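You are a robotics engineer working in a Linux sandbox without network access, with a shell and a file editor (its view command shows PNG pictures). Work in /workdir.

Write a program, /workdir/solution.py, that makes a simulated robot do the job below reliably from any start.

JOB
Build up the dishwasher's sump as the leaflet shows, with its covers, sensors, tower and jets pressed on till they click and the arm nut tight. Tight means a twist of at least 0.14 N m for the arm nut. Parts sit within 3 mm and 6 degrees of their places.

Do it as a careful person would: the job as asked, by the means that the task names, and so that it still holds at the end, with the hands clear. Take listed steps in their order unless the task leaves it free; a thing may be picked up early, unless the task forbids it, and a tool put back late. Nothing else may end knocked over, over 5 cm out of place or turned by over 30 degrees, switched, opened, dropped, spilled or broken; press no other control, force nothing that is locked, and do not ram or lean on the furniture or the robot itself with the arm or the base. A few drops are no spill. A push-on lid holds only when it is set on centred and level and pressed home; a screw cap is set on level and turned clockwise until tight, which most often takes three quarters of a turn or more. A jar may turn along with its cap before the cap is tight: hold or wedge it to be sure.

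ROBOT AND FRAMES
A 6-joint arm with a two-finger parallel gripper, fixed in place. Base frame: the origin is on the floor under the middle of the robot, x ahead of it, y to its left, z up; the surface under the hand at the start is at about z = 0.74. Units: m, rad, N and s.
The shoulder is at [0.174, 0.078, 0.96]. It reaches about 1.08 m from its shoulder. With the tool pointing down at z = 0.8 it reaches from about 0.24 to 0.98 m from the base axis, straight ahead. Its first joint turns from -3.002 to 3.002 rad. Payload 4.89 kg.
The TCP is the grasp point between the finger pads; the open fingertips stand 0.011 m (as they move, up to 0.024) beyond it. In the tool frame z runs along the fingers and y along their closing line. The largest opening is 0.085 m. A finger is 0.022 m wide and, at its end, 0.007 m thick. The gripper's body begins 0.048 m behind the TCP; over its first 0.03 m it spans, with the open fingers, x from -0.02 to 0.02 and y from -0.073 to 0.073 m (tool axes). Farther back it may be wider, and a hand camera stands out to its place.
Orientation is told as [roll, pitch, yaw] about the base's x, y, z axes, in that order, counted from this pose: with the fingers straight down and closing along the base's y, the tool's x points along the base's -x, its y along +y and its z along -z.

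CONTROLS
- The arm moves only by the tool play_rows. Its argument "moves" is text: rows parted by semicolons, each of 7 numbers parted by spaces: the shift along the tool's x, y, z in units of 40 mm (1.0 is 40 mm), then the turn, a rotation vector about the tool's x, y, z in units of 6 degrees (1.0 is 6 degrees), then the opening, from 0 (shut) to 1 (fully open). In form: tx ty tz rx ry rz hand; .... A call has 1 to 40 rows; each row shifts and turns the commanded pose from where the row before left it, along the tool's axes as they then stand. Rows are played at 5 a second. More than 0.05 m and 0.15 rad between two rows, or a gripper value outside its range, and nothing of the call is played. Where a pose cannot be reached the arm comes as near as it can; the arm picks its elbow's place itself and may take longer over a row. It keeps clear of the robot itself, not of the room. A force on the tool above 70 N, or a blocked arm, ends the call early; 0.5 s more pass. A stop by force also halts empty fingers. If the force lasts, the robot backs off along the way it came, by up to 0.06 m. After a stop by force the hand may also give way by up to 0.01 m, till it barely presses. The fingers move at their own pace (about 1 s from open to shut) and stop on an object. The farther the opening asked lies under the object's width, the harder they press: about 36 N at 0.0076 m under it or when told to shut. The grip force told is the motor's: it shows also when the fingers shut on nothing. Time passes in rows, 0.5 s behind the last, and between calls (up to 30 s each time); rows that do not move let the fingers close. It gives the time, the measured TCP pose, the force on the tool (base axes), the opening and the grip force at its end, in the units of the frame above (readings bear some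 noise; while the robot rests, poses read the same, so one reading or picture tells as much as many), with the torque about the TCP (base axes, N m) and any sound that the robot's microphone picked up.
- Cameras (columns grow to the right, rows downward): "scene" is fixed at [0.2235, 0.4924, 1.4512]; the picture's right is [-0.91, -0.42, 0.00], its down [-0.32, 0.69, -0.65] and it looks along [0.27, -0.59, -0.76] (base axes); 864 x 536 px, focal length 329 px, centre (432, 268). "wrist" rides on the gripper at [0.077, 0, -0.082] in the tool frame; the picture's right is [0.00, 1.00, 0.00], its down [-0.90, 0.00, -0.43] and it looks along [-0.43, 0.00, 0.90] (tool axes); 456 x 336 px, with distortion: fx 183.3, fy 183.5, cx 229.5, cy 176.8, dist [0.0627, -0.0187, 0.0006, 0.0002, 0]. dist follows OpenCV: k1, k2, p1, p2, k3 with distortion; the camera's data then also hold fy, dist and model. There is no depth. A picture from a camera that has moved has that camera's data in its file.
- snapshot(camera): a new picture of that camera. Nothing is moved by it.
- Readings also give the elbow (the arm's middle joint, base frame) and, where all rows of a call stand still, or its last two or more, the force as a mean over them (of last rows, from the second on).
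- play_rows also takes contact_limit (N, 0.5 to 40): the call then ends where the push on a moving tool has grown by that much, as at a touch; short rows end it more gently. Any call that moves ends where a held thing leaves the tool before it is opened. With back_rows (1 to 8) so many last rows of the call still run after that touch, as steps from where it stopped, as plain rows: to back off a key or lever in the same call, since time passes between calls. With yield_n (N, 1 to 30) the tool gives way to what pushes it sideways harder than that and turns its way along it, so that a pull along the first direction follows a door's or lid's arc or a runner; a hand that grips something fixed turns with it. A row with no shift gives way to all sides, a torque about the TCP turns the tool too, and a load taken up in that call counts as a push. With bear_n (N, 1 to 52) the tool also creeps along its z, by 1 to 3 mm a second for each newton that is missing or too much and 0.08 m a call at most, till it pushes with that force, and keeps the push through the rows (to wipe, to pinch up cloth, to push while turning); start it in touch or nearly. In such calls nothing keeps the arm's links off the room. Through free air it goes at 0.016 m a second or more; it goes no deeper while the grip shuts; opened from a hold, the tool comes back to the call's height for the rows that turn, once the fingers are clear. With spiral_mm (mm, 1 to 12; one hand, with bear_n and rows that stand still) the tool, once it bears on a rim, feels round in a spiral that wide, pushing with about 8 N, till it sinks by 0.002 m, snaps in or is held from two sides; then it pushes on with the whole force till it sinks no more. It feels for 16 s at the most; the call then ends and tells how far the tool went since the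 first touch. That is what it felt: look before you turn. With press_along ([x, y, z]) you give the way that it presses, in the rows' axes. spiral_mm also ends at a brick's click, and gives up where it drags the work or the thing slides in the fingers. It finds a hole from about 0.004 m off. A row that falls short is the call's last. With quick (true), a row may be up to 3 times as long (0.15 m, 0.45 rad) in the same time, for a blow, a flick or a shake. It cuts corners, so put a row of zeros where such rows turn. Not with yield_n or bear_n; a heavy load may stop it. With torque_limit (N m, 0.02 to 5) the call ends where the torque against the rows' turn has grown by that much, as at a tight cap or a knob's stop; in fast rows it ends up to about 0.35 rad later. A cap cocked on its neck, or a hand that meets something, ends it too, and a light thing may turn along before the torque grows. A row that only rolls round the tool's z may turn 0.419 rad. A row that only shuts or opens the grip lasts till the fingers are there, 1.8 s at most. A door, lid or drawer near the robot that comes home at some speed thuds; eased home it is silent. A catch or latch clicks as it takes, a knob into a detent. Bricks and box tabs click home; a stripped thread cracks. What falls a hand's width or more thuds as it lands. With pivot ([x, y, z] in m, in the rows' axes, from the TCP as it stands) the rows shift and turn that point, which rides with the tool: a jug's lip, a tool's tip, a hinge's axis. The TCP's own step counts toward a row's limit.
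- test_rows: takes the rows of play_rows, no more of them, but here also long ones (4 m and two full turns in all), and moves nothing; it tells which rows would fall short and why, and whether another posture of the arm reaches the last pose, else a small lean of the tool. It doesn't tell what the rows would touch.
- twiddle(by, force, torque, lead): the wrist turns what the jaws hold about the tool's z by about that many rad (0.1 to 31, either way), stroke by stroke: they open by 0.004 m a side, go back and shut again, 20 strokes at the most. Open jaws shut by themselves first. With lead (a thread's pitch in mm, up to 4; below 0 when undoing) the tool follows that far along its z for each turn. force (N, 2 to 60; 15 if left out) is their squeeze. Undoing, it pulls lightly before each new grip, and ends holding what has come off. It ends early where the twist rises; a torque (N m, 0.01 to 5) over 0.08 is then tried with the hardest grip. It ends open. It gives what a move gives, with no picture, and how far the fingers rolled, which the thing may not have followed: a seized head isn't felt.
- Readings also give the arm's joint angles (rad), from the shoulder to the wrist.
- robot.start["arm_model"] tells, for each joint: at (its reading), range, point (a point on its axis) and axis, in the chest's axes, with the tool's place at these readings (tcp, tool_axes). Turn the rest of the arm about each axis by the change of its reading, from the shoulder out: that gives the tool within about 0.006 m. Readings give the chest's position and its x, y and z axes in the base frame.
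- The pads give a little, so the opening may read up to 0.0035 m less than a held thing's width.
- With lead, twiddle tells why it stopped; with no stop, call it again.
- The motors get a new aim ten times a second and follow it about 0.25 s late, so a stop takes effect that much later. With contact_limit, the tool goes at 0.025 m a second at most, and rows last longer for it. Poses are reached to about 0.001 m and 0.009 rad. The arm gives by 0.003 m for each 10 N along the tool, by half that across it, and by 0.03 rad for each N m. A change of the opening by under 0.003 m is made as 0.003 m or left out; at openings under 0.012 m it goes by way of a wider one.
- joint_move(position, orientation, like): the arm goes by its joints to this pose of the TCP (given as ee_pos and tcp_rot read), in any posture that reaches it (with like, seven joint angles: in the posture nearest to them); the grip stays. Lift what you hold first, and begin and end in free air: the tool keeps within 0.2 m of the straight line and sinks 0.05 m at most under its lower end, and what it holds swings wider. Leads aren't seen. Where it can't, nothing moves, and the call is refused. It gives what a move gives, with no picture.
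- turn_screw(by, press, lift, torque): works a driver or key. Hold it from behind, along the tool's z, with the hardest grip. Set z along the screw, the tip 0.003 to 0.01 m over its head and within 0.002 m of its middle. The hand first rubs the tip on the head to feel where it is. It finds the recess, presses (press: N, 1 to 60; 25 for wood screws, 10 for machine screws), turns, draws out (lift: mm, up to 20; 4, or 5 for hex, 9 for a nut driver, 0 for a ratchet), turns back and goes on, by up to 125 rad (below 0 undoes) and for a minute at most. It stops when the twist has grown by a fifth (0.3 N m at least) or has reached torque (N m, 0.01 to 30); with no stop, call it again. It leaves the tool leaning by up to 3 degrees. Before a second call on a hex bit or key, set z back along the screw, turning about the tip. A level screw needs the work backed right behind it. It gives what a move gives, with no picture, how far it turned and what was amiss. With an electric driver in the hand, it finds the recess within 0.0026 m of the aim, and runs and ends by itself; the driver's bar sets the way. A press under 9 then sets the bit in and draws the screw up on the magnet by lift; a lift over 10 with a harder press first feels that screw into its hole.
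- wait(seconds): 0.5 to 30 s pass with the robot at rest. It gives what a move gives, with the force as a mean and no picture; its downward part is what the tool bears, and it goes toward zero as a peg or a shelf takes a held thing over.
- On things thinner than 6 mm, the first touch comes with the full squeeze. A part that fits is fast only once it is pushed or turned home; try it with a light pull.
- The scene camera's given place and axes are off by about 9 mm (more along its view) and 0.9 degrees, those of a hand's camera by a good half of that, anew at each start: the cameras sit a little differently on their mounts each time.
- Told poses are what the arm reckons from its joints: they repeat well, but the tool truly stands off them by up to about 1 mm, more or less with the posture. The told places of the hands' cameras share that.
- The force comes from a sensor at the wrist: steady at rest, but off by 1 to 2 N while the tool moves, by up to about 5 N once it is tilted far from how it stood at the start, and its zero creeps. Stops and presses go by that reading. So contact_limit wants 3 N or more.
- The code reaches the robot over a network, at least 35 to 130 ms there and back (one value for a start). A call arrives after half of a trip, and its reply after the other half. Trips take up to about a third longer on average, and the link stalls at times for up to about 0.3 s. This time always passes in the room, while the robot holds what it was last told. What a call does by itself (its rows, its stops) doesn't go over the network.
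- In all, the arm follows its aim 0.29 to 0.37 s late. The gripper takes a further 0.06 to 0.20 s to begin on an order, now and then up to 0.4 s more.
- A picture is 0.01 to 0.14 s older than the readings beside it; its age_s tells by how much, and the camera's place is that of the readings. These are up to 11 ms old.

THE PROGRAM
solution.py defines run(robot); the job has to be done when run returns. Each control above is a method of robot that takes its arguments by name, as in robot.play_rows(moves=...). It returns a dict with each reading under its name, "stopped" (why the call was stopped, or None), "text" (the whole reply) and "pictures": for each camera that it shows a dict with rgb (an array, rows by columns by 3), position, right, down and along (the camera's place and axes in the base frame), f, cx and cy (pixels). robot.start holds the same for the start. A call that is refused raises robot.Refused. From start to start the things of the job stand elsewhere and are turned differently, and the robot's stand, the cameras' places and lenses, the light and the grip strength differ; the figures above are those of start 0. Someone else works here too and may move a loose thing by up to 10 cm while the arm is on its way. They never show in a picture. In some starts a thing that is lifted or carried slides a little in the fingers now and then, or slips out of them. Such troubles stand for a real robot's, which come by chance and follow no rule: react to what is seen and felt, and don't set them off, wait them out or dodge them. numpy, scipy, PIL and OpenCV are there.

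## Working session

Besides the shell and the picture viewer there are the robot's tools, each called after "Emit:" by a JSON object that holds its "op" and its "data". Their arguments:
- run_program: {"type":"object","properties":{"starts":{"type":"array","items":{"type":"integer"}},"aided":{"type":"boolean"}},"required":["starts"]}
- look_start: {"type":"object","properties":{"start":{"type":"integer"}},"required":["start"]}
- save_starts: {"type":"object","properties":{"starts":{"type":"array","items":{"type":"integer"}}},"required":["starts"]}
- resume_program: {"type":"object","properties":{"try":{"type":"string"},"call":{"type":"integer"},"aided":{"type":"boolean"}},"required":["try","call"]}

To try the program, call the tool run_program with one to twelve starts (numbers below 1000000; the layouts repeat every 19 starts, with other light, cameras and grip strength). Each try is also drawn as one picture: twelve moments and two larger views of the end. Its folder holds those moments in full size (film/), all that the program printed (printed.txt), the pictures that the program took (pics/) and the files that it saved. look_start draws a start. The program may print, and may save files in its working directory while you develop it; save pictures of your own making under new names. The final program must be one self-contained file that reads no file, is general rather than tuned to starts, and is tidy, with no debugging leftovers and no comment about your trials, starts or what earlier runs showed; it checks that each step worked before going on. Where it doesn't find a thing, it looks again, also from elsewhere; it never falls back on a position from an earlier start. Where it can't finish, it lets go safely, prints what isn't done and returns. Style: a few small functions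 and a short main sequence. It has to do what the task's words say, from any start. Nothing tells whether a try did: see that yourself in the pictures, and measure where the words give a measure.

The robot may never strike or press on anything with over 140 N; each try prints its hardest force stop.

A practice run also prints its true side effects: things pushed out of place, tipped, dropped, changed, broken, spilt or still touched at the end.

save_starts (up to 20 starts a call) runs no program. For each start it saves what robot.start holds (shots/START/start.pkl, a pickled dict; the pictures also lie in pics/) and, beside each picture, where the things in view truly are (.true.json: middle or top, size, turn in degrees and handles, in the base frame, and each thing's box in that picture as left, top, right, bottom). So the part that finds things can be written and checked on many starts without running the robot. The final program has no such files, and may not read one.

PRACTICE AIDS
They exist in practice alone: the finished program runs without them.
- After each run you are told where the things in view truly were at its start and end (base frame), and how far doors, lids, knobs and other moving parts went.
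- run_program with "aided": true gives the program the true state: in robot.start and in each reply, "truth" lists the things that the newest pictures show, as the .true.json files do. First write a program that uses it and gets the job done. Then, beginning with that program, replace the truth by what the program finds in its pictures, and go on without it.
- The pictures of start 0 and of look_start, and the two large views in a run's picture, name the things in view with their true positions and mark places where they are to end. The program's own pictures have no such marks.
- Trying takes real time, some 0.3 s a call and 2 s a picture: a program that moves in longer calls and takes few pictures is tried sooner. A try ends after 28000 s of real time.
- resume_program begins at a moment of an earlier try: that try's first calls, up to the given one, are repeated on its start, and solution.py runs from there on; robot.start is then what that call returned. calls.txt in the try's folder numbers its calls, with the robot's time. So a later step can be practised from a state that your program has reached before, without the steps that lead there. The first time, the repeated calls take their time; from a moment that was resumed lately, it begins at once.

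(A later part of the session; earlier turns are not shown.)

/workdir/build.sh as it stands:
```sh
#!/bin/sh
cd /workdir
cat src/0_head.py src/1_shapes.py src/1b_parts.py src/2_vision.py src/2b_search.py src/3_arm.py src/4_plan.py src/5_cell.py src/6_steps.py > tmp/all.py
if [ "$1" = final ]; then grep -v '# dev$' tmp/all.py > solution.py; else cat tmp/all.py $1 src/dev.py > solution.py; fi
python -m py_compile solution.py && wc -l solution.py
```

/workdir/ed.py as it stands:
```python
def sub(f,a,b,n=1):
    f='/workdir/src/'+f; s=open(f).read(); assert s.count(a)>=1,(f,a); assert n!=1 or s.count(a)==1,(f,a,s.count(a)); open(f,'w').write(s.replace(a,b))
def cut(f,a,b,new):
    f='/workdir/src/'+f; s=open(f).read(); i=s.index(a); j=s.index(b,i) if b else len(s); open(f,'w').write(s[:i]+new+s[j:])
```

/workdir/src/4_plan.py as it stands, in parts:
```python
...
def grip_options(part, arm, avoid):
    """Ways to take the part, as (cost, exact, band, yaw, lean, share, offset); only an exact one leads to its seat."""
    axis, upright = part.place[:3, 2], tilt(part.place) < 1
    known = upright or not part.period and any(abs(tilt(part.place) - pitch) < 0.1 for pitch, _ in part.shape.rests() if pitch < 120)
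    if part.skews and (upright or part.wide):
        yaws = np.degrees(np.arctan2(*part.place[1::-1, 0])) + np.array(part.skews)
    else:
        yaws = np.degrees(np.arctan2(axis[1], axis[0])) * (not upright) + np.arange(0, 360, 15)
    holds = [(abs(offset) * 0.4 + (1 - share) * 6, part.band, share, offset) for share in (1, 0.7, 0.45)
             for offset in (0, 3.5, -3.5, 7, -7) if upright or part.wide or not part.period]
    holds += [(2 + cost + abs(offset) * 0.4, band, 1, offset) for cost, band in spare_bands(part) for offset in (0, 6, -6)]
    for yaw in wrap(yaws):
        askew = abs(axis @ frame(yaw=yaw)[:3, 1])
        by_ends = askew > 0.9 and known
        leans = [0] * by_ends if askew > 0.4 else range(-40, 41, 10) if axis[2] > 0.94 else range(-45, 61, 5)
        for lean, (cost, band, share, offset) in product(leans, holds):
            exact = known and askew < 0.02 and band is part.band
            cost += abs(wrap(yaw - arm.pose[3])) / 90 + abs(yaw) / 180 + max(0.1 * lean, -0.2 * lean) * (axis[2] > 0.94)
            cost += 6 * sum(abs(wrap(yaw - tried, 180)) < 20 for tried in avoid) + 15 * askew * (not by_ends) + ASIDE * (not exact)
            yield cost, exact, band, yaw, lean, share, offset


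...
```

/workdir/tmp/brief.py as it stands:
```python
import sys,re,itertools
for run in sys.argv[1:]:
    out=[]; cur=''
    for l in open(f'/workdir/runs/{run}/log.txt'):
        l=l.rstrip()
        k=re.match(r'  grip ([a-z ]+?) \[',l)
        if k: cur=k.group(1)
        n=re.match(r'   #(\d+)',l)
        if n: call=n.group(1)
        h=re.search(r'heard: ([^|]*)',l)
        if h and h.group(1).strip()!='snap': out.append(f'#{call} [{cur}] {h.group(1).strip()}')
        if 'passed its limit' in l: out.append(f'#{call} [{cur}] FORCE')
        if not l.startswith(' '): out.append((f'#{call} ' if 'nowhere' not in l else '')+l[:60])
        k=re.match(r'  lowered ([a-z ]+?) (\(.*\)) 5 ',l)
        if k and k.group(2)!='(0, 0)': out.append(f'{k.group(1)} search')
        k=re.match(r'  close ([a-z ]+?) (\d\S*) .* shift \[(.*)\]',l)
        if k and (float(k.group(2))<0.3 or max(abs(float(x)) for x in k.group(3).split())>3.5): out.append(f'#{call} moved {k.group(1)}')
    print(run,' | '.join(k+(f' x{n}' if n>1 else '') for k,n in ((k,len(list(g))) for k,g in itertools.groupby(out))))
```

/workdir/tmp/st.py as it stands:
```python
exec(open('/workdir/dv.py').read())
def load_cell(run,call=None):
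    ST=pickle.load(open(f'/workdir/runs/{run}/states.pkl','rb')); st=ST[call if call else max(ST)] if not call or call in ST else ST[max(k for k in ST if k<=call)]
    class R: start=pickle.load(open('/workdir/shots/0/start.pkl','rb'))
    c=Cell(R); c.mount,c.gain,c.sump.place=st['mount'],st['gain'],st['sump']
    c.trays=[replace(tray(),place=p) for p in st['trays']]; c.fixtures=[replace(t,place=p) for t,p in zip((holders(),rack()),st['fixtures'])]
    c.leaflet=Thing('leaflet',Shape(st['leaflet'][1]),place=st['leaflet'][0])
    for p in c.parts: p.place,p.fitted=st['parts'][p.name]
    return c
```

```bash
cd /workdir && (python tmp/hu.py 0 > tmp/h0 2>&1 &  python tmp/hu.py 1 > tmp/h1 2>&1; wait); python tmp/hu.py 2 > tmp/h2 2>&1; cat tmp/h[012] | sort -k2,3 | grep -v 'jet gone\|nut gone'
```

```text
                                 ~~~~^^^^^^^^^^^
                                 ~~~~^^^^^^^^^^^
                                 ~~~~^^^^^^^^^^^
  File "/workdir/tmp/hu.py", line 24, in <module>
  File "/workdir/tmp/hu.py", line 24, in <module>
  File "/workdir/tmp/hu.py", line 24, in <module>
  File "<string>", line 105, in grip_options
  File "<string>", line 105, in grip_options
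  File "<string>", line 105, in grip_options
  File "<string>", line 147, in choose_grip
  File "<string>", line 147, in choose_grip
  File "<string>", line 147, in choose_grip
  File "<string>", line 41, in plan
  File "<string>", line 41, in plan
  File "<string>", line 41, in plan
  File "<string>", line 49, in cheapest
  File "<string>", line 49, in cheapest
  File "<string>", line 49, in cheapest
Traceback (most recent call last):
Traceback (most recent call last):
Traceback (most recent call last):
24 arm bearing 0.75,0.75 e1 T0/0 z3 13s > 0.72 e1 T0 | y-90 l0 w26 >T0 l0 home 0s
25 arm bearing 0.65,0.65 e2 T0/0 z7 11s > 0.69 e2 T0 | y90 l0 w26 >T0 l0 home 1s
TypeError: can't multiply sequence by non-int of type 'numpy.bool'
TypeError: can't multiply sequence by non-int of type 'numpy.bool'
TypeError: can't multiply sequence by non-int of type 'numpy.bool'
24 coarse filter 0.51,0.51 e1 T123/80 z28 21s > 0.39 e4 T171 BAD | y83 l-45 w58 >T79 l56  7s
24 diverter disc 0.66,0.66 e1 T5/5 z18 18s > 0.70 e1 T6 | y-61 l0 w55 >T0 l5  1s
19 drain cover 0.58,0.58 e5 T0/166 z19 13s > 0.72 e1 T14 BAD | y-45 l0 w45 >T0 l-10  0s
19 fine filter 0.29,0.28 e157 T102/180 z28 21s MISS [-62.  33.]
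19 flat screen 0.24,0.18 e91 T180/6 z24 13s MISS [ 24. -30.]
20 flood float 0.72,0.72 e1 T0/0 z30 7s > 0.76 e1 T0 | y15 l0 w40 >T0 l0 home 0s
23 flood float 0.8,0.74 e1 T0/180 z14 10s > 0.81 e1 T0 | y0 l0 w40 >T0 l0 home 0s
25 flood float 0.79,0.79 e2 T0/0 z30 7s > 0.78 e1 T0 | y-15 l10 w40 >T0 l10 home 0s
19 spray arm 0.56,0.18 e1 T0/0 z66 11s > 0.57 e1 T0 | y54 l0 w44 >T0 l0 home 0s
21 spray arm 0.68,0.23 e8 T180/0 z23 7s > 0.68 e2 T0 | y15 l0 w44 >T0 l0 home 0s
19 spray tower gone ['0.43', '0.43']
22 spray tower gone ['0.42', '0.42']
    P.place=p; t0=time.time(); g=plan(cell,P,[])
    P.place=p; t0=time.time(); g=plan(cell,P,[])
    P.place=p; t0=time.time(); g=plan(cell,P,[])
19 valve cap 0.5,0.5 e162 T0/90 z20 15s MISS [ 10. -82.]
```

```bash
cd /workdir && python - <<'E'
from ed import *
sub('4_plan.py','leans = [0] * by_ends if','leans = [0] * int(by_ends) if')
E
./build.sh; (timeout 560 python tmp/plan.py 2 3 4 5 8 10 > tmp/o1 2>&1 &  timeout 560 python tmp/plan.py 11 12 13 14 16 18 > tmp/o2 2>&1; wait); cat tmp/o1 tmp/o2 | cut -c1-600; (sh -c 'python tmp/hu.py 0 > tmp/h0 2>&1 &  python tmp/hu.py 1 > tmp/h1 2>&1; wait; python tmp/hu.py 2 > tmp/h2 2>&1' >/dev/null 2>&1 &)
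```

```text
1718 solution.py
2 13s | heat probe e2 T90 y72 l55 o13>y70 l-35 c2.4/5.5 3.4s | spray arm e1 T0 y1 l0 o6>y85 l0 c3.3/16.7 0.2s
3 16s | heat probe e1 T90 y-73 l0 o13>y-75 l0 SPOT c4.8/4.4 3.0s | flat screen e0 T0 y45 l-10 o13>y49 l-10 c4.9/6.8 0.2s | spray arm e0 T0 y0 l-10 o13>y-86 l-10 c3.0/16.4 0.1s
4 15s | heat probe e1 T90 y-47 l-40 o13>y-63 l50 c2.2/4.4 3.5s | fine filter e0 T0 y0 l-10 o13>y-3 l-10 c44.3/3.2 0.1s | flat screen e1 T0 y-105 l30 o13>y-108 l30 c4.0/5.5 0.6s | spray arm e1 T0 y-165 l40 o13>y-78 l40 c3.8/15.4 0.2s
5 14s | heat probe e1 T90 y-44 l-45 o13>y-56 l45 c2.9/5.5 2.0s | flat screen e2 T0 y45 l-10 o13>y49 l-10 c5.5/6.8 0.2s | spray arm e1 T0 y-0 l-10 o13>y-86 l-10 c2.7/16.4 0.1s
8 14s | heat probe e0 T90 y43 l55 o13>y41 l-35 c2.4/5.5 3.1s | flat screen e0 T0 y-15 l-10 o13>y-19 l-10 c5.5/5.8 0.1s
10 13s | heat probe e0 T90 y43 l-45 o13>y75 l45 c2.9/4.8 3.5s | flat screen e0 T0 y-105 l20 o13>y-105 l20 c4.7/5.6 0.3s | spray arm e1 T0 y15 l-20 o13>y-75 l-20 c2.6/15.6 0.1s
11 14s | heat probe e1 T90 y-17 l0 o13>y-30 l0 SPOT c4.8/4.4 3.0s | fine filter e2 T0 y0 l-10 o13>y7 l-10 c44.3/3.2 0.1s | flat screen e1 T0 y-120 l30 o13>y-128 l30 c4.0/5.5 0.4s | spray arm e1 T0 y-165 l30 o13>y-83 l30 c3.6/14.9 0.2s
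12 14s | heat probe e2 T90 y90 l55 o13>y93 l-35 c2.4/5.5 4.0s | flat screen e2 T0 y-105 l20 o13>y-102 l20 c4.7/5.6 0.3s | spray arm e1 T0 y15 l-20 o13>y-72 l-20 c2.8/15.6 0.1s
13 15s | heat probe e2 T90 y47 l-45 o13>y75 l45 c2.9/4.8 4.1s | flat screen e2 T0 y45 l-10 o13>y45 l-10 c5.5/6.8 0.1s | spray arm e1 T0 y-0 l-10 o13>y90 l-10 c3.4/16.4 0.1s
14 14s | heat probe e0 T90 y74 l60 o13>y66 l-30 c2.2/6.5 3.6s | flat screen e2 T0 y-15 l-10 o13>y-24 l-10 c5.5/5.8 0.1s | second end jet e0 T90 y177 l60 o13>y171 l-30 c1.9/1.6 5.1s
16 13s | heat probe e10 T0 y0 l0 o13>y-0 l0 c16.1/6.2 0.1s | fine filter e1 T0 y0 l-10 o13>y-0 l-10 c44.3/3.2 0.2s | flat screen e1 T0 y-120 l30 o13>y-120 l30 c4.0/5.5 0.4s | spray arm e0 T0 y-165 l30 o13>y-75 l30 c3.6/14.9 0.2s
18 13s | heat probe e1 T90 y115 l55 o13>y112 l-35 c2.4/5.5 3.5s | fine filter e1 T0 y0 l-10 o13>y7 l-10 c44.3/3.2 0.2s | flat screen e0 T0 y-120 l30 o13>y-113 l30 c4.0/5.5 0.4s | spray arm e0 T0 y-165 l30 o13>y-68 l30 c2.9/14.9 0.2s | arm nut e0 T0 y90 l0 o6>y172 l0 c3.2/13.2 0.6s
```

Emit:
{"op": "run_program", "data": {"starts": [39,41,42,44,45,47,49,52,53,54,55,56], "aided": true}}

```text
start 39: the program ran to its end; ended at 1008 s after 515 calls; force stops 0; side effects: none; picture: runs/021_start39/film.png
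truly, at the start (base frame, m): dishwasher sump middle [0.742, 0.284, 0.767], turned -85.0 degrees; check valve middle [0.78, -0.035, 0.757], turned -139.0 degrees; drain rotor middle [0.816, 0.085, 0.758], turned 19.0 degrees; flood float middle [0.755, 0.065, 0.754], turned -90.0 degrees; diverter gear middle [0.918, -0.117, 0.748], turned -90.0 degrees; diverter disc middle [0.918, -0.045, 0.751], turned -90.0 degrees; fine filter middle [0.785, 0.585, 0.768], turned -90.0 degrees; flat screen middle [0.905, 0.54, 0.758], turned -90.0 degrees; coarse filter middle [0.785, 0.498, 0.766], turned -90.0 degrees; arm bearing middle [0.718, 0.597, 0.747], turned 76.0 degrees; short spray arm middle [0.81, 0.668, 0.755], turned 0.0 degrees; valve cap middle [0.91, -0.205, 0.75], turned 49.0 degrees; drain cover middle [0.83, 0.005, 0.754], turned -90.0 degrees; float stop middle [0.854, -0.205, 0.747], turned -148.0 degrees; soil sensor middle [0.726, -0.054, 0.757], turned -134.0 degrees; heat probe middle [0.793, -0.072, 0.751], turned -91.0 degrees
truly, at the end (base frame, m): dishwasher sump middle [0.742, 0.284, 0.767], turned -85.0 degrees; flood float middle [0.815, 0.255, 0.77], turned -85.0 degrees; fine filter middle [0.736, 0.36, 0.785], turned -100.0 degrees; flat screen middle [0.738, 0.326, 0.801], turned -86.0 degrees; coarse filter middle [0.736, 0.361, 0.805], turned -85.0 degrees; short spray arm middle [0.742, 0.284, 0.845], turned 96.0 degrees; valve cap middle [0.78, 0.187, 0.782], turned 53.0 degrees; drain cover middle [0.702, 0.192, 0.783], turned -85.0 degrees; float stop middle [0.815, 0.254, 0.792], turned -145.0 degrees; soil sensor middle [0.671, 0.273, 0.775], turned -144.0 degrees; heat probe middle [0.665, 0.338, 0.776], turned -80.0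 degrees; spray tower middle [0.742, 0.284, 0.816], turned -100.0 degrees; arm nut middle [0.742, 0.284, 0.858], turned -9.0 degrees; end jet middle [0.753, 0.163, 0.855], turned -86.0 degrees; end jet middle [0.73, 0.406, 0.855], turned -91.0 degrees; sump leaflet middle [1.088, 0.268, 0.873], turned -88.0 degrees
sim 1008 wall 5856 square_up: the spray arm does not stay as it is turned
The sump is built up.

start 41: the program ran to its end; ended at 1000 s after 473 calls; force stops 0; side effects: none; picture: runs/021_start41/film.png
truly, at the start (base frame, m): dishwasher sump middle [0.697, 0.241, 0.767], turned -86.0 degrees; check valve middle [0.685, -0.259, 0.753], turned 163.0 degrees; drain rotor middle [0.78, 0.022, 0.758], turned -90.0 degrees; flood float middle [0.704, -0.03, 0.754], turned 58.0 degrees; diverter gear middle [0.868, -0.167, 0.748], turned -90.0 degrees; diverter disc middle [0.868, -0.095, 0.751], turned -90.0 degrees; fine filter middle [0.735, 0.535, 0.768], turned -90.0 degrees; flat screen middle [0.855, 0.49, 0.758], turned -90.0 degrees; coarse filter middle [0.745, 0.463, 0.766], turned 91.0 degrees; short spray arm middle [0.76, 0.618, 0.755], turned 0.0 degrees; valve cap middle [0.813, -0.287, 0.75], turned -33.0 degrees; drain cover middle [0.78, -0.045, 0.754], turned -90.0 degrees; float stop middle [0.726, -0.102, 0.751], turned -32.0 degrees; soil sensor middle [0.749, -0.242, 0.753], turned -18.0 degrees; heat probe middle [0.69, -0.085, 0.751], turned 169.0 degrees; spray tower middle [0.865, 0.002, 0.788], turned -90.0 degrees
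truly, at the end (base frame, m): dishwasher sump middle [0.698, 0.241, 0.767], turned -86.0 degrees; flood float middle [0.771, 0.21, 0.77], turned 62.0 degrees; flat screen middle [0.695, 0.284, 0.801], turned -85.0 degrees; coarse filter middle [0.693, 0.316, 0.805], turned 94.0 degrees; short spray arm middle [0.697, 0.242, 0.845], turned -86.0 degrees; valve cap middle [0.735, 0.143, 0.782], turned -30.0 degrees; drain cover middle [0.656, 0.15, 0.783], turned -86.0 degrees; float stop middle [0.77, 0.21, 0.792], turned -42.0 degrees; soil sensor middle [0.626, 0.231, 0.775], turned -13.0 degrees; heat probe middle [0.621, 0.296, 0.776], turned 170.0 degrees; spray tower middle [0.698, 0.241, 0.816], turned -86.0 degrees; arm nut middle [0.698, 0.241, 0.858], turned 160.0 degrees; end jet middle [0.688, 0.363, 0.855], turned -152.0 degrees; end jet middle [0.707, 0.12, 0.855], turned -84.0 degrees; sump leaflet middle [1.029, 0.156, 0.873], turned -90.0 degrees; blue filter tray middle [0.76, 0.53, 0.746], turned -90.0 degrees
sim 1000 wall 5935 X pinch [640. 348. 108. -66.   0.  90.] True False 26.4 [-0.2  0.  -0.8] 108.1
The sump is built up.

start 42: the program ran to its end; ended at 934 s after 446 calls; force stops 0; side effects: none; picture: runs/021_start42/film.png
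truly, at the start (base frame, m): dishwasher sump middle [0.628, 0.384, 0.767], turned -93.0 degrees; check valve middle [0.629, 0.069, 0.757], turned -119.0 degrees; drain rotor middle [0.73, 0.172, 0.758], turned -90.0 degrees; flood float middle [0.603, 0.165, 0.754], turned 102.0 degrees; diverter gear middle [0.818, -0.017, 0.748], turned -90.0 degrees; diverter disc middle [0.818, 0.055, 0.751], turned -90.0 degrees; fine filter middle [0.685, 0.685, 0.768], turned -90.0 degrees; flat screen middle [0.805, 0.64, 0.758], turned -90.0 degrees; coarse filter middle [0.685, 0.598, 0.766], turned -90.0 degrees; arm bearing middle [0.628, 0.566, 0.747], turned 9.0 degrees; short spray arm middle [0.71, 0.768, 0.755], turned 0.0 degrees; valve cap middle [0.701, -0.103, 0.75], turned -30.0 degrees; drain cover middle [0.73, 0.105, 0.754], turned -90.0 degrees; float stop middle [0.62, -0.008, 0.751], turned -177.0 degrees; soil sensor middle [0.698, -0.002, 0.757], turned -53.0 degrees; heat probe middle [0.621, -0.081, 0.747], turned -46.0 degrees
truly, at the end (base frame, m): dishwasher sump middle [0.628, 0.384, 0.767], turned -93.0 degrees; flood float middle [0.697, 0.345, 0.77], turned 100.0 degrees; fine filter middle [0.632, 0.461, 0.785], turned -92.0 degrees; flat screen middle [0.631, 0.428, 0.802], turned -92.0 degrees; coarse filter middle [0.632, 0.462, 0.805], turned -92.0 degrees; short spray arm middle [0.628, 0.385, 0.845], turned 88.0 degrees; valve cap middle [0.654, 0.283, 0.782], turned -33.0 degrees; drain cover middle [0.576, 0.298, 0.783], turned -93.0 degrees; float stop middle [0.697, 0.345, 0.792], turned -161.0 degrees; soil sensor middle [0.556, 0.382, 0.775], turned -54.0 degrees; heat probe middle [0.559, 0.447, 0.776], turned -62.0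 degrees; spray tower middle [0.628, 0.384, 0.816], turned -97.0 degrees; arm nut middle [0.628, 0.384, 0.858], turned 104.0 degrees; end jet middle [0.633, 0.507, 0.855], turned -129.0 degrees; end jet middle [0.623, 0.263, 0.855], turned -86.0 degrees; sump leaflet middle [0.982, 0.448, 0.873], turned -90.0 degrees
sim 934 wall 5529 X pinch [582. 497. 108. -73.   0.  90.] True False 26.3 [-0.1 -0.1  0.1] 108.1
The sump is built up.

start 44: the program did not end by itself; ended at 34 s after 22 calls; force stops 0; side effects: none; picture: runs/021_start44/film.png
truly, at the start (base frame, m): dishwasher sump middle [0.668, 0.279, 0.767], turned 12.0 degrees; check valve middle [0.78, -0.06, 0.757], turned -90.0 degrees; drain rotor middle [0.78, 0.072, 0.758], turned -90.0 degrees; flood float middle [0.654, 0.052, 0.754], turned 175.0 degrees; diverter gear middle [0.868, -0.117, 0.748], turned -90.0 degrees; diverter disc middle [0.868, -0.045, 0.751], turned -90.0 degrees; fine filter middle [0.735, 0.585, 0.768], turned -90.0 degrees; flat screen middle [0.855, 0.54, 0.758], turned -90.0 degrees; coarse filter middle [0.735, 0.498, 0.766], turned -90.0 degrees; arm bearing middle [0.626, 0.589, 0.747], turned -46.0 degrees; short spray arm middle [0.76, 0.668, 0.755], turned 0.0 degrees; valve cap middle [0.753, -0.114, 0.754], turned -40.0 degrees; drain cover middle [0.78, 0.005, 0.754], turned -90.0 degrees; float stop middle [0.67, -0.046, 0.751], turned 81.0 degrees; soil sensor middle [0.689, -0.109, 0.757], turned 54.0 degrees; heat probe middle [0.815, -0.241, 0.747], turned -146.0 degrees
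truly, at the end (base frame, m): dishwasher sump middle [0.668, 0.279, 0.767], turned 12.0 degrees; check valve middle [0.78, -0.06, 0.757], turned -90.0 degrees; drain rotor middle [0.78, 0.072, 0.758], turned -90.0 degrees; flood float middle [0.654, 0.052, 0.754], turned 175.0 degrees; diverter gear middle [0.868, -0.117, 0.748], turned -90.0 degrees; diverter disc middle [0.868, -0.045, 0.751], turned -90.0 degrees; fine filter middle [0.735, 0.585, 0.768], turned -90.0 degrees; flat screen middle [0.855, 0.54, 0.758], turned -90.0 degrees; coarse filter middle [0.735, 0.498, 0.766], turned -90.0 degrees; arm bearing middle [0.626, 0.589, 0.747], turned -46.0 degrees; short spray arm middle [0.76, 0.668, 0.755], turned 0.0 degrees; valve cap middle [0.753, -0.114, 0.754], turned -40.0 degrees; drain cover middle [0.78, 0.005, 0.754], turned -90.0 degrees; float stop middle [0.67, -0.046, 0.751], turned 81.0 degrees; soil sensor middle [0.689, -0.109, 0.757], turned 54.0 degrees; heat probe middle [0.815, -0.241, 0.747], turned -146.0 degrees

start 45: the program ran to its end; ended at 859 s after 452 calls; force stops 0; side effects: none; picture: runs/021_start45/film.png
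truly, at the start (base frame, m): dishwasher sump middle [0.655, 0.197, 0.767], turned 168.0 degrees; check valve middle [0.857, -0.307, 0.753], turned 171.0 degrees; drain rotor middle [0.78, -0.028, 0.758], turned -90.0 degrees; flood float middle [0.705, -0.035, 0.754], turned -90.0 degrees; diverter gear middle [0.868, -0.217, 0.748], turned -90.0 degrees; diverter disc middle [0.868, -0.145, 0.751], turned -90.0 degrees; fine filter middle [0.766, 0.491, 0.768], turned -91.0 degrees; flat screen middle [0.855, 0.44, 0.758], turned -90.0 degrees; coarse filter middle [0.735, 0.398, 0.766], turned -90.0 degrees; arm bearing middle [0.642, 0.5, 0.747], turned -90.0 degrees; short spray arm middle [0.76, 0.568, 0.755], turned 0.0 degrees; valve cap middle [0.669, -0.284, 0.75], turned 29.0 degrees; drain cover middle [0.78, -0.095, 0.754], turned -90.0 degrees; float stop middle [0.718, -0.202, 0.751], turned 109.0 degrees; soil sensor middle [0.665, -0.169, 0.757], turned 54.0 degrees; heat probe middle [0.726, -0.15, 0.751], turned 28.0 degrees
truly, at the end (base frame, m): dishwasher sump middle [0.655, 0.197, 0.767], turned 168.0 degrees; flood float middle [0.607, 0.136, 0.77], turned -87.0 degrees; fine filter middle [0.73, 0.182, 0.785], turned -87.0 degrees; flat screen middle [0.698, 0.188, 0.801], turned 169.0 degrees; coarse filter middle [0.73, 0.182, 0.805], turned 169.0 degrees; short spray arm middle [0.656, 0.197, 0.845], turned -12.0 degrees; valve cap middle [0.551, 0.188, 0.783], turned 32.0 degrees; drain cover middle [0.579, 0.262, 0.783], turned -87.0 degrees; float stop middle [0.606, 0.136, 0.792], turned 112.0 degrees; soil sensor middle [0.665, 0.269, 0.775], turned 57.0 degrees; heat probe middle [0.729, 0.255, 0.776], turned -26.0 degrees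; spray tower middle [0.656, 0.197, 0.816], turned -87.0 degrees; arm nut middle [0.656, 0.197, 0.858], turned 136.0 degrees; end jet middle [0.537, 0.222, 0.855], turned 108.0 degrees; end jet middle [0.775, 0.171, 0.855], turned -83.0 degrees; blue filter tray middle [0.76, 0.48, 0.746], turned -90.0 degrees
sim 859 wall 4992 X pinch [761. 123. 108.   8.   0.  90.] True False 26.8 [-0.1 -0.9 -1. ] 108.1
The sump is built up.

start 47: the program ran to its end; ended at 890 s after 408 calls; force stops 0; side effects: none; picture: runs/021_start47/film.png
truly, at the start (base frame, m): dishwasher sump middle [0.746, 0.18, 0.767], turned 91.0 degrees; check valve middle [0.819, -0.191, 0.757], turned 5.0 degrees; drain rotor middle [0.842, -0.006, 0.758], turned 114.0 degrees; flood float middle [0.719, -0.014, 0.754], turned -174.0 degrees; diverter gear middle [0.918, -0.217, 0.748], turned -90.0 degrees; diverter disc middle [0.918, -0.145, 0.751], turned -90.0 degrees; fine filter middle [0.775, 0.484, 0.768], turned -90.0 degrees; flat screen middle [0.895, 0.44, 0.758], turned -90.0 degrees; coarse filter middle [0.776, 0.397, 0.766], turned -90.0 degrees; arm bearing middle [0.837, 0.378, 0.747], turned -11.0 degrees; short spray arm middle [0.8, 0.568, 0.755], turned 0.0 degrees; valve cap middle [0.788, -0.317, 0.75], turned -132.0 degrees; drain cover middle [0.83, -0.095, 0.754], turned -90.0 degrees; float stop middle [0.711, -0.186, 0.751], turned 84.0 degrees; soil sensor middle [0.89, -0.346, 0.753], turned -114.0 degrees; heat probe middle [0.72, -0.232, 0.751], turned 29.0 degrees
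truly, at the end (base frame, m): dishwasher sump middle [0.746, 0.18, 0.767], turned 91.0 degrees; flood float middle [0.676, 0.215, 0.77], turned -178.0 degrees; fine filter middle [0.748, 0.105, 0.785], turned -89.0 degrees; flat screen middle [0.746, 0.138, 0.801], turned 91.0 degrees; coarse filter middle [0.747, 0.105, 0.805], turned -89.0 degrees; short spray arm middle [0.746, 0.181, 0.845], turned 91.0 degrees; valve cap middle [0.714, 0.28, 0.782], turned -132.0 degrees; drain cover middle [0.792, 0.269, 0.783], turned -89.0 degrees; float stop middle [0.675, 0.215, 0.792], turned 82.0 degrees; soil sensor middle [0.818, 0.187, 0.775], turned -114.0 degrees; heat probe middle [0.819, 0.122, 0.776], turned -42.0 degrees; spray tower middle [0.746, 0.18, 0.816], turned -89.0 degrees; arm nut middle [0.746, 0.18, 0.858], turned 104.0 degrees; end jet middle [0.749, 0.059, 0.855], turned -97.0 degrees; end jet middle [0.743, 0.303, 0.855], turned -96.0 degrees; sump leaflet middle [1.091, 0.225, 0.873], turned -89.0 degrees
sim 890 wall 5251 X pinch [741.  53. 108. 122.   0. -90.] True False 26.9 [-0.1 -0.3 -1. ] 107.8
The sump is built up.

start 49: the program ran to its end; ended at 1036 s after 463 calls; force stops 0; side effects: none; picture: runs/021_start49/film.png
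truly, at the start (base frame, m): dishwasher sump middle [0.675, 0.335, 0.767], turned -98.0 degrees; check valve middle [0.71, 0.057, 0.757], turned -105.0 degrees; drain rotor middle [0.779, 0.137, 0.758], turned -109.0 degrees; flood float middle [0.72, 0.123, 0.754], turned 33.0 degrees; diverter gear middle [0.868, -0.067, 0.748], turned -90.0 degrees; diverter disc middle [0.868, 0.005, 0.751], turned -90.0 degrees; fine filter middle [0.735, 0.635, 0.768], turned -90.0 degrees; flat screen middle [0.855, 0.59, 0.758], turned -90.0 degrees; coarse filter middle [0.735, 0.548, 0.766], turned -90.0 degrees; arm bearing middle [0.667, 0.629, 0.747], turned -36.0 degrees; short spray arm middle [0.76, 0.718, 0.755], turned 0.0 degrees; valve cap middle [0.661, -0.009, 0.754], turned 39.0 degrees; drain cover middle [0.78, 0.055, 0.754], turned -90.0 degrees; float stop middle [0.886, -0.157, 0.747], turned 138.0 degrees; soil sensor middle [0.724, -0.172, 0.753], turned 13.0 degrees; heat probe middle [0.73, -0.009, 0.751], turned 60.0 degrees
truly, at the end (base frame, m): dishwasher sump middle [0.675, 0.335, 0.767], turned -98.0 degrees; flood float middle [0.739, 0.29, 0.77], turned 40.0 degrees; fine filter middle [0.686, 0.411, 0.785], turned -83.0 degrees; flat screen middle [0.682, 0.378, 0.801], turned -99.0 degrees; coarse filter middle [0.685, 0.411, 0.805], turned -98.0 degrees; short spray arm middle [0.675, 0.335, 0.845], turned 83.0 degrees; valve cap middle [0.691, 0.232, 0.782], turned 46.0 degrees; drain cover middle [0.616, 0.254, 0.783], turned -83.0 degrees; float stop middle [0.74, 0.29, 0.792], turned 146.0 degrees; soil sensor middle [0.603, 0.34, 0.775], turned 21.0 degrees; heat probe middle [0.612, 0.404, 0.776], turned 65.0 degrees; spray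 tower middle [0.675, 0.335, 0.816], turned -82.0 degrees; arm nut middle [0.675, 0.335, 0.858], turned -32.0 degrees; end jet middle [0.659, 0.214, 0.855], turned 147.0 degrees; end jet middle [0.69, 0.456, 0.855], turned -82.0 degrees; sump leaflet middle [1.031, 0.365, 0.873], turned -92.0 degrees
sim 1036 wall 5926 X pinch [640. 451. 108. -78.   0.  90.] True False 26.7 [-0.1  0.1 -0.6] 108.1
The sump is built up.

start 52: the program ran to its end; ended at 913 s after 447 calls; force stops 0; side effects: none; picture: runs/021_start52/film.png
truly, at the start (base frame, m): dishwasher sump middle [0.64, 0.229, 0.767], turned -99.0 degrees; check valve middle [0.62, -0.057, 0.757], turned 85.0 degrees; drain rotor middle [0.73, 0.022, 0.758], turned -90.0 degrees; flood float middle [0.661, 0.035, 0.754], turned 42.0 degrees; diverter gear middle [0.818, -0.167, 0.748], turned -90.0 degrees; diverter disc middle [0.818, -0.095, 0.751], turned -90.0 degrees; fine filter middle [0.703, 0.536, 0.768], turned 128.0 degrees; flat screen middle [0.805, 0.49, 0.758], turned -90.0 degrees; coarse filter middle [0.685, 0.448, 0.766], turned -90.0 degrees; arm bearing middle [0.576, 0.542, 0.747], turned -29.0 degrees; short spray arm middle [0.71, 0.618, 0.755], turned 0.0 degrees; valve cap middle [0.711, -0.13, 0.754], turned 135.0 degrees; drain cover middle [0.698, -0.065, 0.754], turned 115.0 degrees; float stop middle [0.714, -0.269, 0.747], turned 106.0 degrees; soil sensor middle [0.804, -0.245, 0.753], turned -103.0 degrees; heat probe middle [0.606, -0.128, 0.751], turned -45.0 degrees
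truly, at the end (base frame, m): dishwasher sump middle [0.64, 0.229, 0.767], turned -99.0 degrees; flood float middle [0.703, 0.181, 0.77], turned 47.0 degrees; fine filter middle [0.651, 0.304, 0.785], turned 134.0 degrees; flat screen middle [0.646, 0.271, 0.801], turned -100.0 degrees; coarse filter middle [0.652, 0.305, 0.805], turned -99.0 degrees; short spray arm middle [0.639, 0.229, 0.845], turned 81.0 degrees; valve cap middle [0.653, 0.125, 0.782], turned 141.0 degrees; drain cover middle [0.578, 0.15, 0.783], turned 116.0 degrees; float stop middle [0.703, 0.182, 0.792], turned 113.0 degrees; soil sensor middle [0.568, 0.235, 0.775], turned -113.0 degrees; heat probe middle [0.579, 0.3, 0.776], turned -79.0 degrees; spray tower middle [0.64, 0.228, 0.816], turned -101.0 degrees; arm nut middle [0.64, 0.228, 0.858], turned 107.0 degrees; end jet middle [0.621, 0.108, 0.855], turned -101.0 degrees; end jet middle [0.658, 0.35, 0.855], turned -84.0 degrees; sump leaflet middle [0.986, 0.216, 0.873], turned -89.0 degrees
sim 913 wall 5465 X pinch [607. 347. 108. -79.   0.  90.] True False 26.9 [-0.1  0.  -0.7] 107.7
The sump is built up.

start 53: the program ran to its end; ended at 851 s after 460 calls; force stops 0; side effects: none; picture: runs/021_start53/film.png
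truly, at the start (base frame, m): dishwasher sump middle [0.669, 0.29, 0.767], turned -89.0 degrees; check valve middle [0.863, -0.226, 0.753], turned -82.0 degrees; drain rotor middle [0.776, 0.096, 0.758], turned 10.0 degrees; flood float middle [0.705, 0.065, 0.754], turned -90.0 degrees; diverter gear middle [0.868, -0.117, 0.748], turned -90.0 degrees; diverter disc middle [0.868, -0.045, 0.751], turned -90.0 degrees; fine filter middle [0.735, 0.585, 0.768], turned -90.0 degrees; flat screen middle [0.855, 0.54, 0.758], turned -90.0 degrees; coarse filter middle [0.735, 0.498, 0.766], turned -90.0 degrees; arm bearing middle [0.642, 0.6, 0.747], turned -90.0 degrees; short spray arm middle [0.76, 0.668, 0.755], turned 0.0 degrees; valve cap middle [0.747, -0.241, 0.75], turned -146.0 degrees; drain cover middle [0.78, 0.005, 0.754], turned -90.0 degrees; float stop middle [0.703, -0.177, 0.747], turned 131.0 degrees; soil sensor middle [0.762, -0.102, 0.757], turned 115.0 degrees; heat probe middle [0.695, -0.213, 0.747], turned 178.0 degrees
truly, at the end (base frame, m): dishwasher sump middle [0.669, 0.29, 0.767], turned -89.0 degrees; flood float middle [0.74, 0.255, 0.77], turned -83.0 degrees; flat screen middle [0.669, 0.333, 0.801], turned -90.0 degrees; coarse filter middle [0.668, 0.367, 0.805], turned -89.0 degrees; short spray arm middle [0.668, 0.29, 0.845], turned 91.0 degrees; valve cap middle [0.701, 0.19, 0.782], turned -145.0 degrees; drain cover middle [0.623, 0.201, 0.783], turned -89.0 degrees; float stop middle [0.74, 0.255, 0.792], turned 132.0 degrees; soil sensor middle [0.597, 0.283, 0.775], turned 125.0 degrees; heat probe middle [0.596, 0.348, 0.776], turned -179.0 degrees; spray tower middle [0.668, 0.29, 0.816], turned -104.0 degrees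; arm nut middle [0.668, 0.29, 0.858], turned -1.0 degrees; end jet middle [0.665, 0.412, 0.855], turned 168.0 degrees; end jet middle [0.671, 0.168, 0.855], turned -57.0 degrees; blue filter tray middle [0.76, 0.58, 0.746], turned -90.0 degrees; sump leaflet middle [1.029, 0.263, 0.873], turned -91.0 degrees
sim 851 wall 5136 X pinch [617. 399. 108. -69.   0.  90.] True False 26.6 [ 0.   0.3 -0.6] 108.0
The sump is built up.

start 54: the program ran to its end; ended at 985 s after 489 calls; force stops 0; side effects: none; picture: runs/021_start54/film.png
truly, at the start (base frame, m): dishwasher sump middle [0.717, 0.336, 0.767], turned -90.0 degrees; check valve middle [0.656, -0.018, 0.757], turned 68.0 degrees; drain rotor middle [0.768, 0.131, 0.758], turned -17.0 degrees; flood float middle [0.713, 0.136, 0.754], turned 81.0 degrees; diverter gear middle [0.868, -0.067, 0.748], turned -90.0 degrees; diverter disc middle [0.868, 0.005, 0.751], turned -90.0 degrees; fine filter middle [0.712, 0.629, 0.768], turned 84.0 degrees; flat screen middle [0.855, 0.59, 0.758], turned -90.0 degrees; coarse filter middle [0.735, 0.548, 0.766], turned -90.0 degrees; arm bearing middle [0.665, 0.533, 0.747], turned 64.0 degrees; short spray arm middle [0.76, 0.718, 0.755], turned 0.0 degrees; valve cap middle [0.68, -0.122, 0.75], turned 27.0 degrees; drain cover middle [0.764, 0.01, 0.754], turned 164.0 degrees; float stop middle [0.758, -0.047, 0.751], turned 1.0 degrees; soil sensor middle [0.754, -0.123, 0.753], turned -160.0 degrees; heat probe middle [0.713, -0.201, 0.747], turned -96.0 degrees
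truly, at the end (base frame, m): dishwasher sump middle [0.717, 0.336, 0.767], turned -90.0 degrees; flood float middle [0.786, 0.299, 0.77], turned 81.0 degrees; flat screen middle [0.718, 0.379, 0.801], turned -91.0 degrees; coarse filter middle [0.718, 0.413, 0.805], turned -90.0 degrees; short spray arm middle [0.716, 0.336, 0.845], turned 90.0 degrees; valve cap middle [0.747, 0.236, 0.782], turned 27.0 degrees; drain cover middle [0.669, 0.248, 0.783], turned 164.0 degrees; float stop middle [0.787, 0.3, 0.792], turned 0.0 degrees; soil sensor middle [0.645, 0.331, 0.775], turned -161.0 degrees; heat probe middle [0.645, 0.396, 0.776], turned -86.0 degrees; spray tower middle [0.717, 0.335, 0.816], turned -102.0 degrees; arm nut middle [0.717, 0.335, 0.858], turned -63.0 degrees; end jet middle [0.717, 0.214, 0.855], turned 79.0 degrees; end jet middle [0.715, 0.458, 0.855], turned -90.0 degrees; sump leaflet middle [1.037, 0.351, 0.873], turned -88.0 degrees; blue filter tray middle [0.76, 0.63, 0.746], turned -90.0 degrees
sim 984 wall 5852 X pinch [667. 447. 108. -70.   0.  90.] True False 26.8 [ 0.8  0.1 -1. ] 108.0
The sump is built up.

start 55: the program ran to its end; ended at 865 s after 434 calls; force stops 1, the hardest at 70 N; side effects: none; picture: runs/021_start55/film.png
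truly, at the start (base frame, m): dishwasher sump middle [0.635, 0.285, 0.767], turned -86.0 degrees; check valve middle [0.675, -0.02, 0.757], turned 92.0 degrees; drain rotor middle [0.74, 0.062, 0.758], turned -61.0 degrees; flood float middle [0.655, 0.065, 0.754], turned -90.0 degrees; diverter gear middle [0.818, -0.117, 0.748], turned -90.0 degrees; diverter disc middle [0.818, -0.045, 0.751], turned -90.0 degrees; fine filter middle [0.701, 0.591, 0.768], turned 11.0 degrees; flat screen middle [0.805, 0.54, 0.758], turned -90.0 degrees; coarse filter middle [0.685, 0.498, 0.766], turned -90.0 degrees; arm bearing middle [0.592, 0.6, 0.747], turned -90.0 degrees; short spray arm middle [0.71, 0.668, 0.755], turned 0.0 degrees; valve cap middle [0.673, -0.245, 0.75], turned 35.0 degrees; drain cover middle [0.73, 0.005, 0.754], turned -90.0 degrees; float stop middle [0.703, -0.093, 0.751], turned 38.0 degrees; soil sensor middle [0.782, -0.207, 0.753], turned -42.0 degrees; heat probe middle [0.621, 0.007, 0.751], turned -27.0 degrees
truly, at the end (base frame, m): dishwasher sump middle [0.635, 0.285, 0.767], turned -86.0 degrees; flood float middle [0.708, 0.254, 0.77], turned -86.0 degrees; flat screen middle [0.632, 0.328, 0.802], turned -85.0 degrees; coarse filter middle [0.629, 0.36, 0.805], turned -86.0 degrees; short spray arm middle [0.635, 0.285, 0.845], turned -85.0 degrees; valve cap middle [0.672, 0.187, 0.782], turned 39.0 degrees; drain cover middle [0.594, 0.193, 0.783], turned -85.0 degrees; float stop middle [0.707, 0.254, 0.792], turned 42.0 degrees; soil sensor middle [0.563, 0.274, 0.775], turned -39.0 degrees; heat probe middle [0.559, 0.339, 0.776], turned -56.0 degrees; spray tower middle [0.635, 0.285, 0.816], turned -92.0 degrees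; arm nut middle [0.635, 0.285, 0.858], turned -52.0 degrees; end jet middle [0.645, 0.163, 0.855], turned 98.0 degrees; end jet middle [0.625, 0.407, 0.855], turned -85.0 degrees; sump leaflet middle [0.979, 0.311, 0.873], turned -90.0 degrees; blue filter tray middle [0.71, 0.58, 0.746], turned -90.0 degrees
sim 865 wall 4891 X pinch [575. 391. 108. 114.   0. -90.] True False 26.5 [ 0.2  0.1 -0.2] 107.8
The sump is built up.

start 56: the program ran to its end; ended at 757 s after 418 calls; force stops 0; side effects: none; picture: runs/021_start56/film.png
truly, at the start (base frame, m): dishwasher sump middle [0.699, 0.335, 0.767], turned -83.0 degrees; check valve middle [0.695, -0.136, 0.753], turned 87.0 degrees; drain rotor middle [0.762, 0.109, 0.758], turned 155.0 degrees; flood float middle [0.705, 0.115, 0.754], turned -90.0 degrees; diverter gear middle [0.868, -0.067, 0.748], turned -90.0 degrees; diverter disc middle [0.868, 0.005, 0.751], turned -90.0 degrees; fine filter middle [0.701, 0.647, 0.768], turned -90.0 degrees; flat screen middle [0.855, 0.59, 0.758], turned -90.0 degrees; coarse filter middle [0.748, 0.549, 0.766], turned -6.0 degrees; arm bearing middle [0.642, 0.65, 0.747], turned -90.0 degrees; short spray arm middle [0.76, 0.718, 0.755], turned 0.0 degrees; valve cap middle [0.748, -0.053, 0.754], turned -120.0 degrees; drain cover middle [0.78, 0.055, 0.754], turned -90.0 degrees; float stop middle [0.811, -0.186, 0.747], turned 25.0 degrees; soil sensor middle [0.786, -0.005, 0.757], turned 100.0 degrees; heat probe middle [0.753, -0.169, 0.747], turned -67.0 degrees
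truly, at the end (base frame, m): dishwasher sump middle [0.699, 0.335, 0.767], turned -83.0 degrees; flood float middle [0.774, 0.308, 0.77], turned -83.0 degrees; fine filter middle [0.69, 0.41, 0.785], turned -83.0 degrees; flat screen middle [0.694, 0.378, 0.802], turned -83.0 degrees; coarse filter middle [0.69, 0.411, 0.805], turned -83.0 degrees; short spray arm middle [0.699, 0.335, 0.845], turned 97.0 degrees; valve cap middle [0.742, 0.239, 0.782], turned -113.0 degrees; drain cover middle [0.663, 0.241, 0.783], turned -83.0 degrees; float stop middle [0.773, 0.308, 0.792], turned 30.0 degrees; soil sensor middle [0.628, 0.32, 0.775], turned 108.0 degrees; heat probe middle [0.62, 0.385, 0.776], turned -66.0 degrees; spray tower middle [0.699, 0.335, 0.816], turned -89.0 degrees; arm nut middle [0.699, 0.335, 0.858], turned -130.0 degrees; end jet middle [0.714, 0.214, 0.855], turned -108.0 degrees; end jet middle [0.683, 0.456, 0.855], turned -65.0 degrees; sump leaflet middle [1.035, 0.321, 0.873], turned -91.0 degrees
sim 757 wall 4258 X pinch [634. 438. 108. 117.   0. -90.] True False 26.9 [-0.5 -0.5 -0.1] 108.2
The sump is built up.
```

```bash
cd /workdir; ls -la runs/021_start44; cat runs/021_start44/printed.txt; tail -5 runs/021_start44/log.txt | cut -c1-200; tail -3 runs/021_start44/calls.txt | cut -c1-200; dmesg 2>/dev/null | tail -5; free -m; python tmp/brief.py $(cd runs; ls -d 021_* | grep -v 44) | sed 's/| #[0-9]* X pinch[^|]*//g' | cut -c1-900
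```

```text
total 1396
drwxr-xr-x   4 agent agent    4096 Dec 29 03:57 .
drwxr-xr-x 102 agent agent    4096 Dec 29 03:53 ..
-rw-r--r--   1 agent agent     416 Jan  1  1970 calls.txt
drwxr-xr-x   2 agent agent    4096 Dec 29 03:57 film
-rw-r--r--   1 agent agent 1310891 Jan  1  1970 film.png
-rw-r--r--   1 agent agent    2194 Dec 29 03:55 log.txt
drwxr-xr-x   2 agent agent    4096 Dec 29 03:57 pics
-rw-r--r--   1 agent agent       0 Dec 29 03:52 printed.txt
-rw-r--r--   1 agent agent   86748 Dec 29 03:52 solution.py
  identify drain rotor [(0.62, [780.0, 71.0, 4.0], 0)]
  identify arm bearing [(0.68, [627.0, 589.0, 4.0], 0)]
  identify soil sensor [(0.74, [690.0, -110.0, 4.0], 0)]
  identify diverter gear [(0.55, [868.0, -118.0, 4.0], 0)]
  identify check valve [(0.71, [780.0, -60.0, 4.0], 0)]
20 31.7 s snapshot
21 33.6 s play_rows
22 33.7 s snapshot
               total        used        free      shared  buff/cache   available
Mem:            3984         358        3287          13         566        3626
Swap:              0           0           0
021_start39 flat screen search | #268 [arm nut] pop | #450 square_up: the spray arm does not stay as it is turned | #497 square_up: the spray arm does not stay as it is turned | #512 The sump is built up.
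021_start41 #135 moved heat probe | #305 [arm nut] pop | #470 The sump is built up.
021_start42 #35 moved drain rotor | #443 The sump is built up.
021_start45 #302 [arm nut] pop | #449 The sump is built up.
021_start47 #24 moved flood float | #270 [arm nut] pop | #405 The sump is built up.
021_start49 #287 [arm nut] pop | #460 The sump is built up.
021_start52 #251 [arm nut] pop | #444 The sump is built up.
021_start53 #269 [arm nut] pop | #457 The sump is built up.
021_start54 #35 moved drain rotor | #270 [arm nut] pop | #486 The sump is built up.
021_start55 #347 [arm nut] FORCE | #431 The sump is built up.
021_start56 #352 X pinch [705. 209. 108. -63.   0.  90.] True False 26.9 [-0. | #415 The sump is built up.
```

```bash
cd /workdir && cat tmp/h[012] | sort -k2,3 | grep -v 'jet gone\|nut gone' | sed 's/ z[0-9]* / /'
```

```text
20 arm bearing 0.46,0.46 e60 T56/70 13s MISS [-14.  22.]
21 arm bearing 0.5,0.39 e98 T83/0 14s MISS [-27. 118.]
24 arm bearing 0.75,0.75 e1 T0/0 16s > 0.72 e1 T0 | y-90 l0 w26 >T0 l0 home 0s
25 arm bearing 0.65,0.65 e2 T0/0 13s > 0.69 e2 T0 | y90 l0 w26 >T0 l0 home 1s
27 arm bearing 0.38,0.37 e40 T64/180 15s MISS [16. 13.]
19 coarse filter 0.57,0.35 e3 T160/150 20s > 0.55 e1 T154 | y-77 l30 w48 >T79 l-44  8s
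20 coarse filter 0.53,0.53 e1 T0/0 25s > 0.59 e1 T0 | y-83 l0 w6 >T0 l0 home 0s
21 coarse filter 0.52,0.52 e1 T23/23 22s > 0.56 e1 T22 | y-89 l15 w58 >T0 l-7  2s
23 coarse filter 0.58,0.58 e1 T16/17 24s > 0.63 e1 T17 | y87 l0 w58 >T0 l-17  0s
24 coarse filter 0.51,0.51 e1 T123/80 23s > 0.39 e4 T171 BAD | y83 l-45 w58 >T79 l56  7s
25 coarse filter 0.56,0.56 e2 T80/80 179s > 0.57 e4 T76 | y74 l-25 w58 >T0 l50  5s
26 coarse filter 0.67,0.19 e3 T152/150 177s > 0.66 e2 T154 | y24 l30 w48 >T79 l-45  7s
27 coarse filter 0.63,0.63 e1 T15/14 23s > 0.66 e1 T14 | y85 l0 w58 >T0 l-14  0s
28 coarse filter 0.58,0.58 e2 T78/80 18s > 0.59 e1 T79 | y-48 l-45 w58 >T0 l34  1s
34 coarse filter 0.58,0.17 e2 T0/150 17s > 0.65 e1 T161 BAD | y-179 l-25 w58 >T79 l57  9s
20 diverter disc 0.54,0.54 e1 T0/0 20s > 0.63 e1 T0 | y0 l0 w16 >T0 l0  18s
21 diverter disc 0.66,0.66 e2 T27/26 20s > 0.69 e2 T27 | y15 l25 w55 >T0 l-2  1s
23 diverter disc 0.63,0.63 e1 T23/23 18s > 0.67 e1 T23 | y83 l20 w55 >T0 l-2  3s
24 diverter disc 0.66,0.66 e1 T5/5 20s > 0.70 e1 T6 | y-61 l0 w55 >T0 l5  1s
25 diverter disc 0.58,0.58 e5 T0/10 16s > 0.67 e2 T10 | y-77 l10 w55 >T0 l-0  0s
27 diverter disc 0.68,0.68 e1 T24/24 21s > 0.69 e1 T24 | y-84 l25 w55 >T0 l2  3s
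28 diverter disc 0.59,0.59 e1 T22/22 19s > 0.70 e1 T23 | y76 l-20 w55 >T0 l3  1s
19 drain cover 0.58,0.58 e5 T0/166 14s > 0.72 e1 T14 BAD | y-45 l0 w45 >T0 l-10  0s
26 drain cover 0.55,0.55 e1 T143/142 17s > 0.68 e1 T37 BAD | y79 l-40 w45 >T0 l-3  1s
34 drain cover 0.71,0.59 e2 T45/135 16s > 0.73 e2 T47 BAD | y-88 l50 w45 >T0 l3  1s
36 drain cover 0.76,0.76 e1 T17/18 17s > 0.75 e1 T18 | y85 l0 w45 >T0 l-18  0s
19 drain rotor 0.35,0.35 e1 T72/74 26s > 0.34 e0 T72 | NOPLAN 3s
26 drain rotor 0.54,0.52 e1 T68/73 28s > 0.52 e2 T70 | y50 l-10 w27 >T0 l60  3s
34 drain rotor 0.44,0.44 e2 T72/74 25s > 0.39 e2 T72 | NOPLAN 2s
36 drain rotor 0.48,0.48 e1 T0/0 26s > 0.47 e1 T0 | y9 l0 w26 >T0 l0 home 0s
19 fine filter 0.29,0.28 e157 T102/180 18s MISS [-62.  33.]
26 fine filter 0.43,0.36 e1 T0/0 17s > 0.44 e1 T0 | y0 l0 w58 >T0 l0 home 0s
34 fine filter 0.3,0.3 e270 T20/90 18s MISS [ 85. 197.]
36 fine filter 0.4,0.38 e3 T176/6 18s > 0.36 e2 T8 | y75 l0 w58 >T0 l8  0s
19 flat screen 0.24,0.18 e91 T180/6 14s MISS [ 24. -30.]
26 flat screen 0.45,0.15 e1 T27/26 18s > 0.45 e1 T27 | y90 l30 w67 >T0 l3  0s
34 flat screen 0.31,0.29 e66 T0/0 19s MISS [ 21. -15.]
36 flat screen 0.28,0.21 e66 T0/15 18s MISS [  6. -37.]
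20 flood float 0.72,0.72 e1 T0/0 7s > 0.76 e1 T0 | y15 l0 w40 >T0 l0 home 0s
21 flood float 0.75,0.75 e3 T0/0 10s > 0.81 e2 T0 | y0 l0 w40 >T0 l0 home 0s
23 flood float 0.8,0.74 e1 T0/180 10s > 0.81 e1 T0 | y0 l0 w40 >T0 l0 home 0s
24 flood float 0.72,0.71 e1 T39/139 11s > 0.71 e1 T39 | y-88 l40 w40 >T0 l1  1s
25 flood float 0.79,0.79 e2 T0/0 8s > 0.78 e1 T0 | y-15 l10 w40 >T0 l10 home 0s
27 flood float 0.78,0.78 e1 T0/0 11s > 0.84 e1 T0 | y0 l0 w40 >T0 l0 home 0s
28 flood float 0.63,0.56 e6 T0/159 10s > 0.79 e1 T20 | y7 l-20 w40 >T0 l0  0s
19 soil sensor 0.76,0.61 e1 T0/0 8s > 0.60 e1 T0 | y75 l0 w23 >T0 l0 home 0s
26 soil sensor 0.53,0.53 e1 T90/90 15s > 0.52 e1 T85 | y-3 l-35 w23 >T0 l50  1s
34 soil sensor 0.51,0.49 e2 T90/90 14s > 0.51 e2 T90 | y5 l0 w31 >T90 l0  4s
36 soil sensor 0.51,0.51 e1 T90/90 16s > 0.50 e1 T87 | y47 l-30 w23 >T0 l57  1s
19 spray arm 0.56,0.18 e1 T0/0 13s > 0.57 e1 T0 | y54 l0 w44 >T0 l0 home 0s
20 spray arm 0.61,0.2 e1 T174/172 13s > 0.66 e1 T174 | NOPLAN 6s
21 spray arm 0.68,0.23 e8 T180/0 8s > 0.68 e2 T0 | y15 l0 w44 >T0 l0 home 0s
23 spray arm 0.51,0.2 e1 T89/90 9s > 0.53 e3 T90 | NOPLAN 0s
24 spray arm 0.3,0.29 e11 T180/90 10s > 0.23 e12 T180 BAD | NOPLAN 42s
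25 spray arm 0.65,0.25 e1 T18/18 11s > 0.68 e1 T18 | y11 l0 w44 >T0 l-2  1s
26 spray arm 0.59,0.17 e1 T11/11 11s > 0.64 e1 T11 | y-25 l0 w44 >T0 l11  0s
27 spray arm 0.67,0.26 e1 T6/6 30s > 0.68 e1 T6 | y56 l0 w44 >T0 l-4  0s
28 spray arm 0.67,0.23 e1 T180/180 17s > 0.69 e1 T180 | NOPLAN 8s
36 spray arm 0.68,0.17 e1 T16/17 10s > 0.66 e1 T18 | y-22 l0 w44 >T0 l11  0s
19 spray tower gone ['0.43', '0.43']
22 spray tower gone ['0.42', '0.42']
26 spray tower gone ['0.49', '0.49']
34 spray tower gone ['0.25', '0.19']
36 spray tower gone ['0.34', '0.34']
19 valve cap 0.5,0.5 e162 T0/90 16s MISS [ 10. -82.]
26 valve cap 0.67,0.67 e1 T0/180 12s > 0.64 e1 T0 BAD | y0 l0 w32 >T0 l0 home 0s
34 valve cap 0.48,0.48 e1 T90/90 15s > 0.52 e1 T90 | y0 l-35 w32 >T0 l55 home 1s
36 valve cap 0.52,0.52 e1 T0/0 14s > 0.49 e1 T0 | y-60 l0 w32 >T0 l0 home 0s
```

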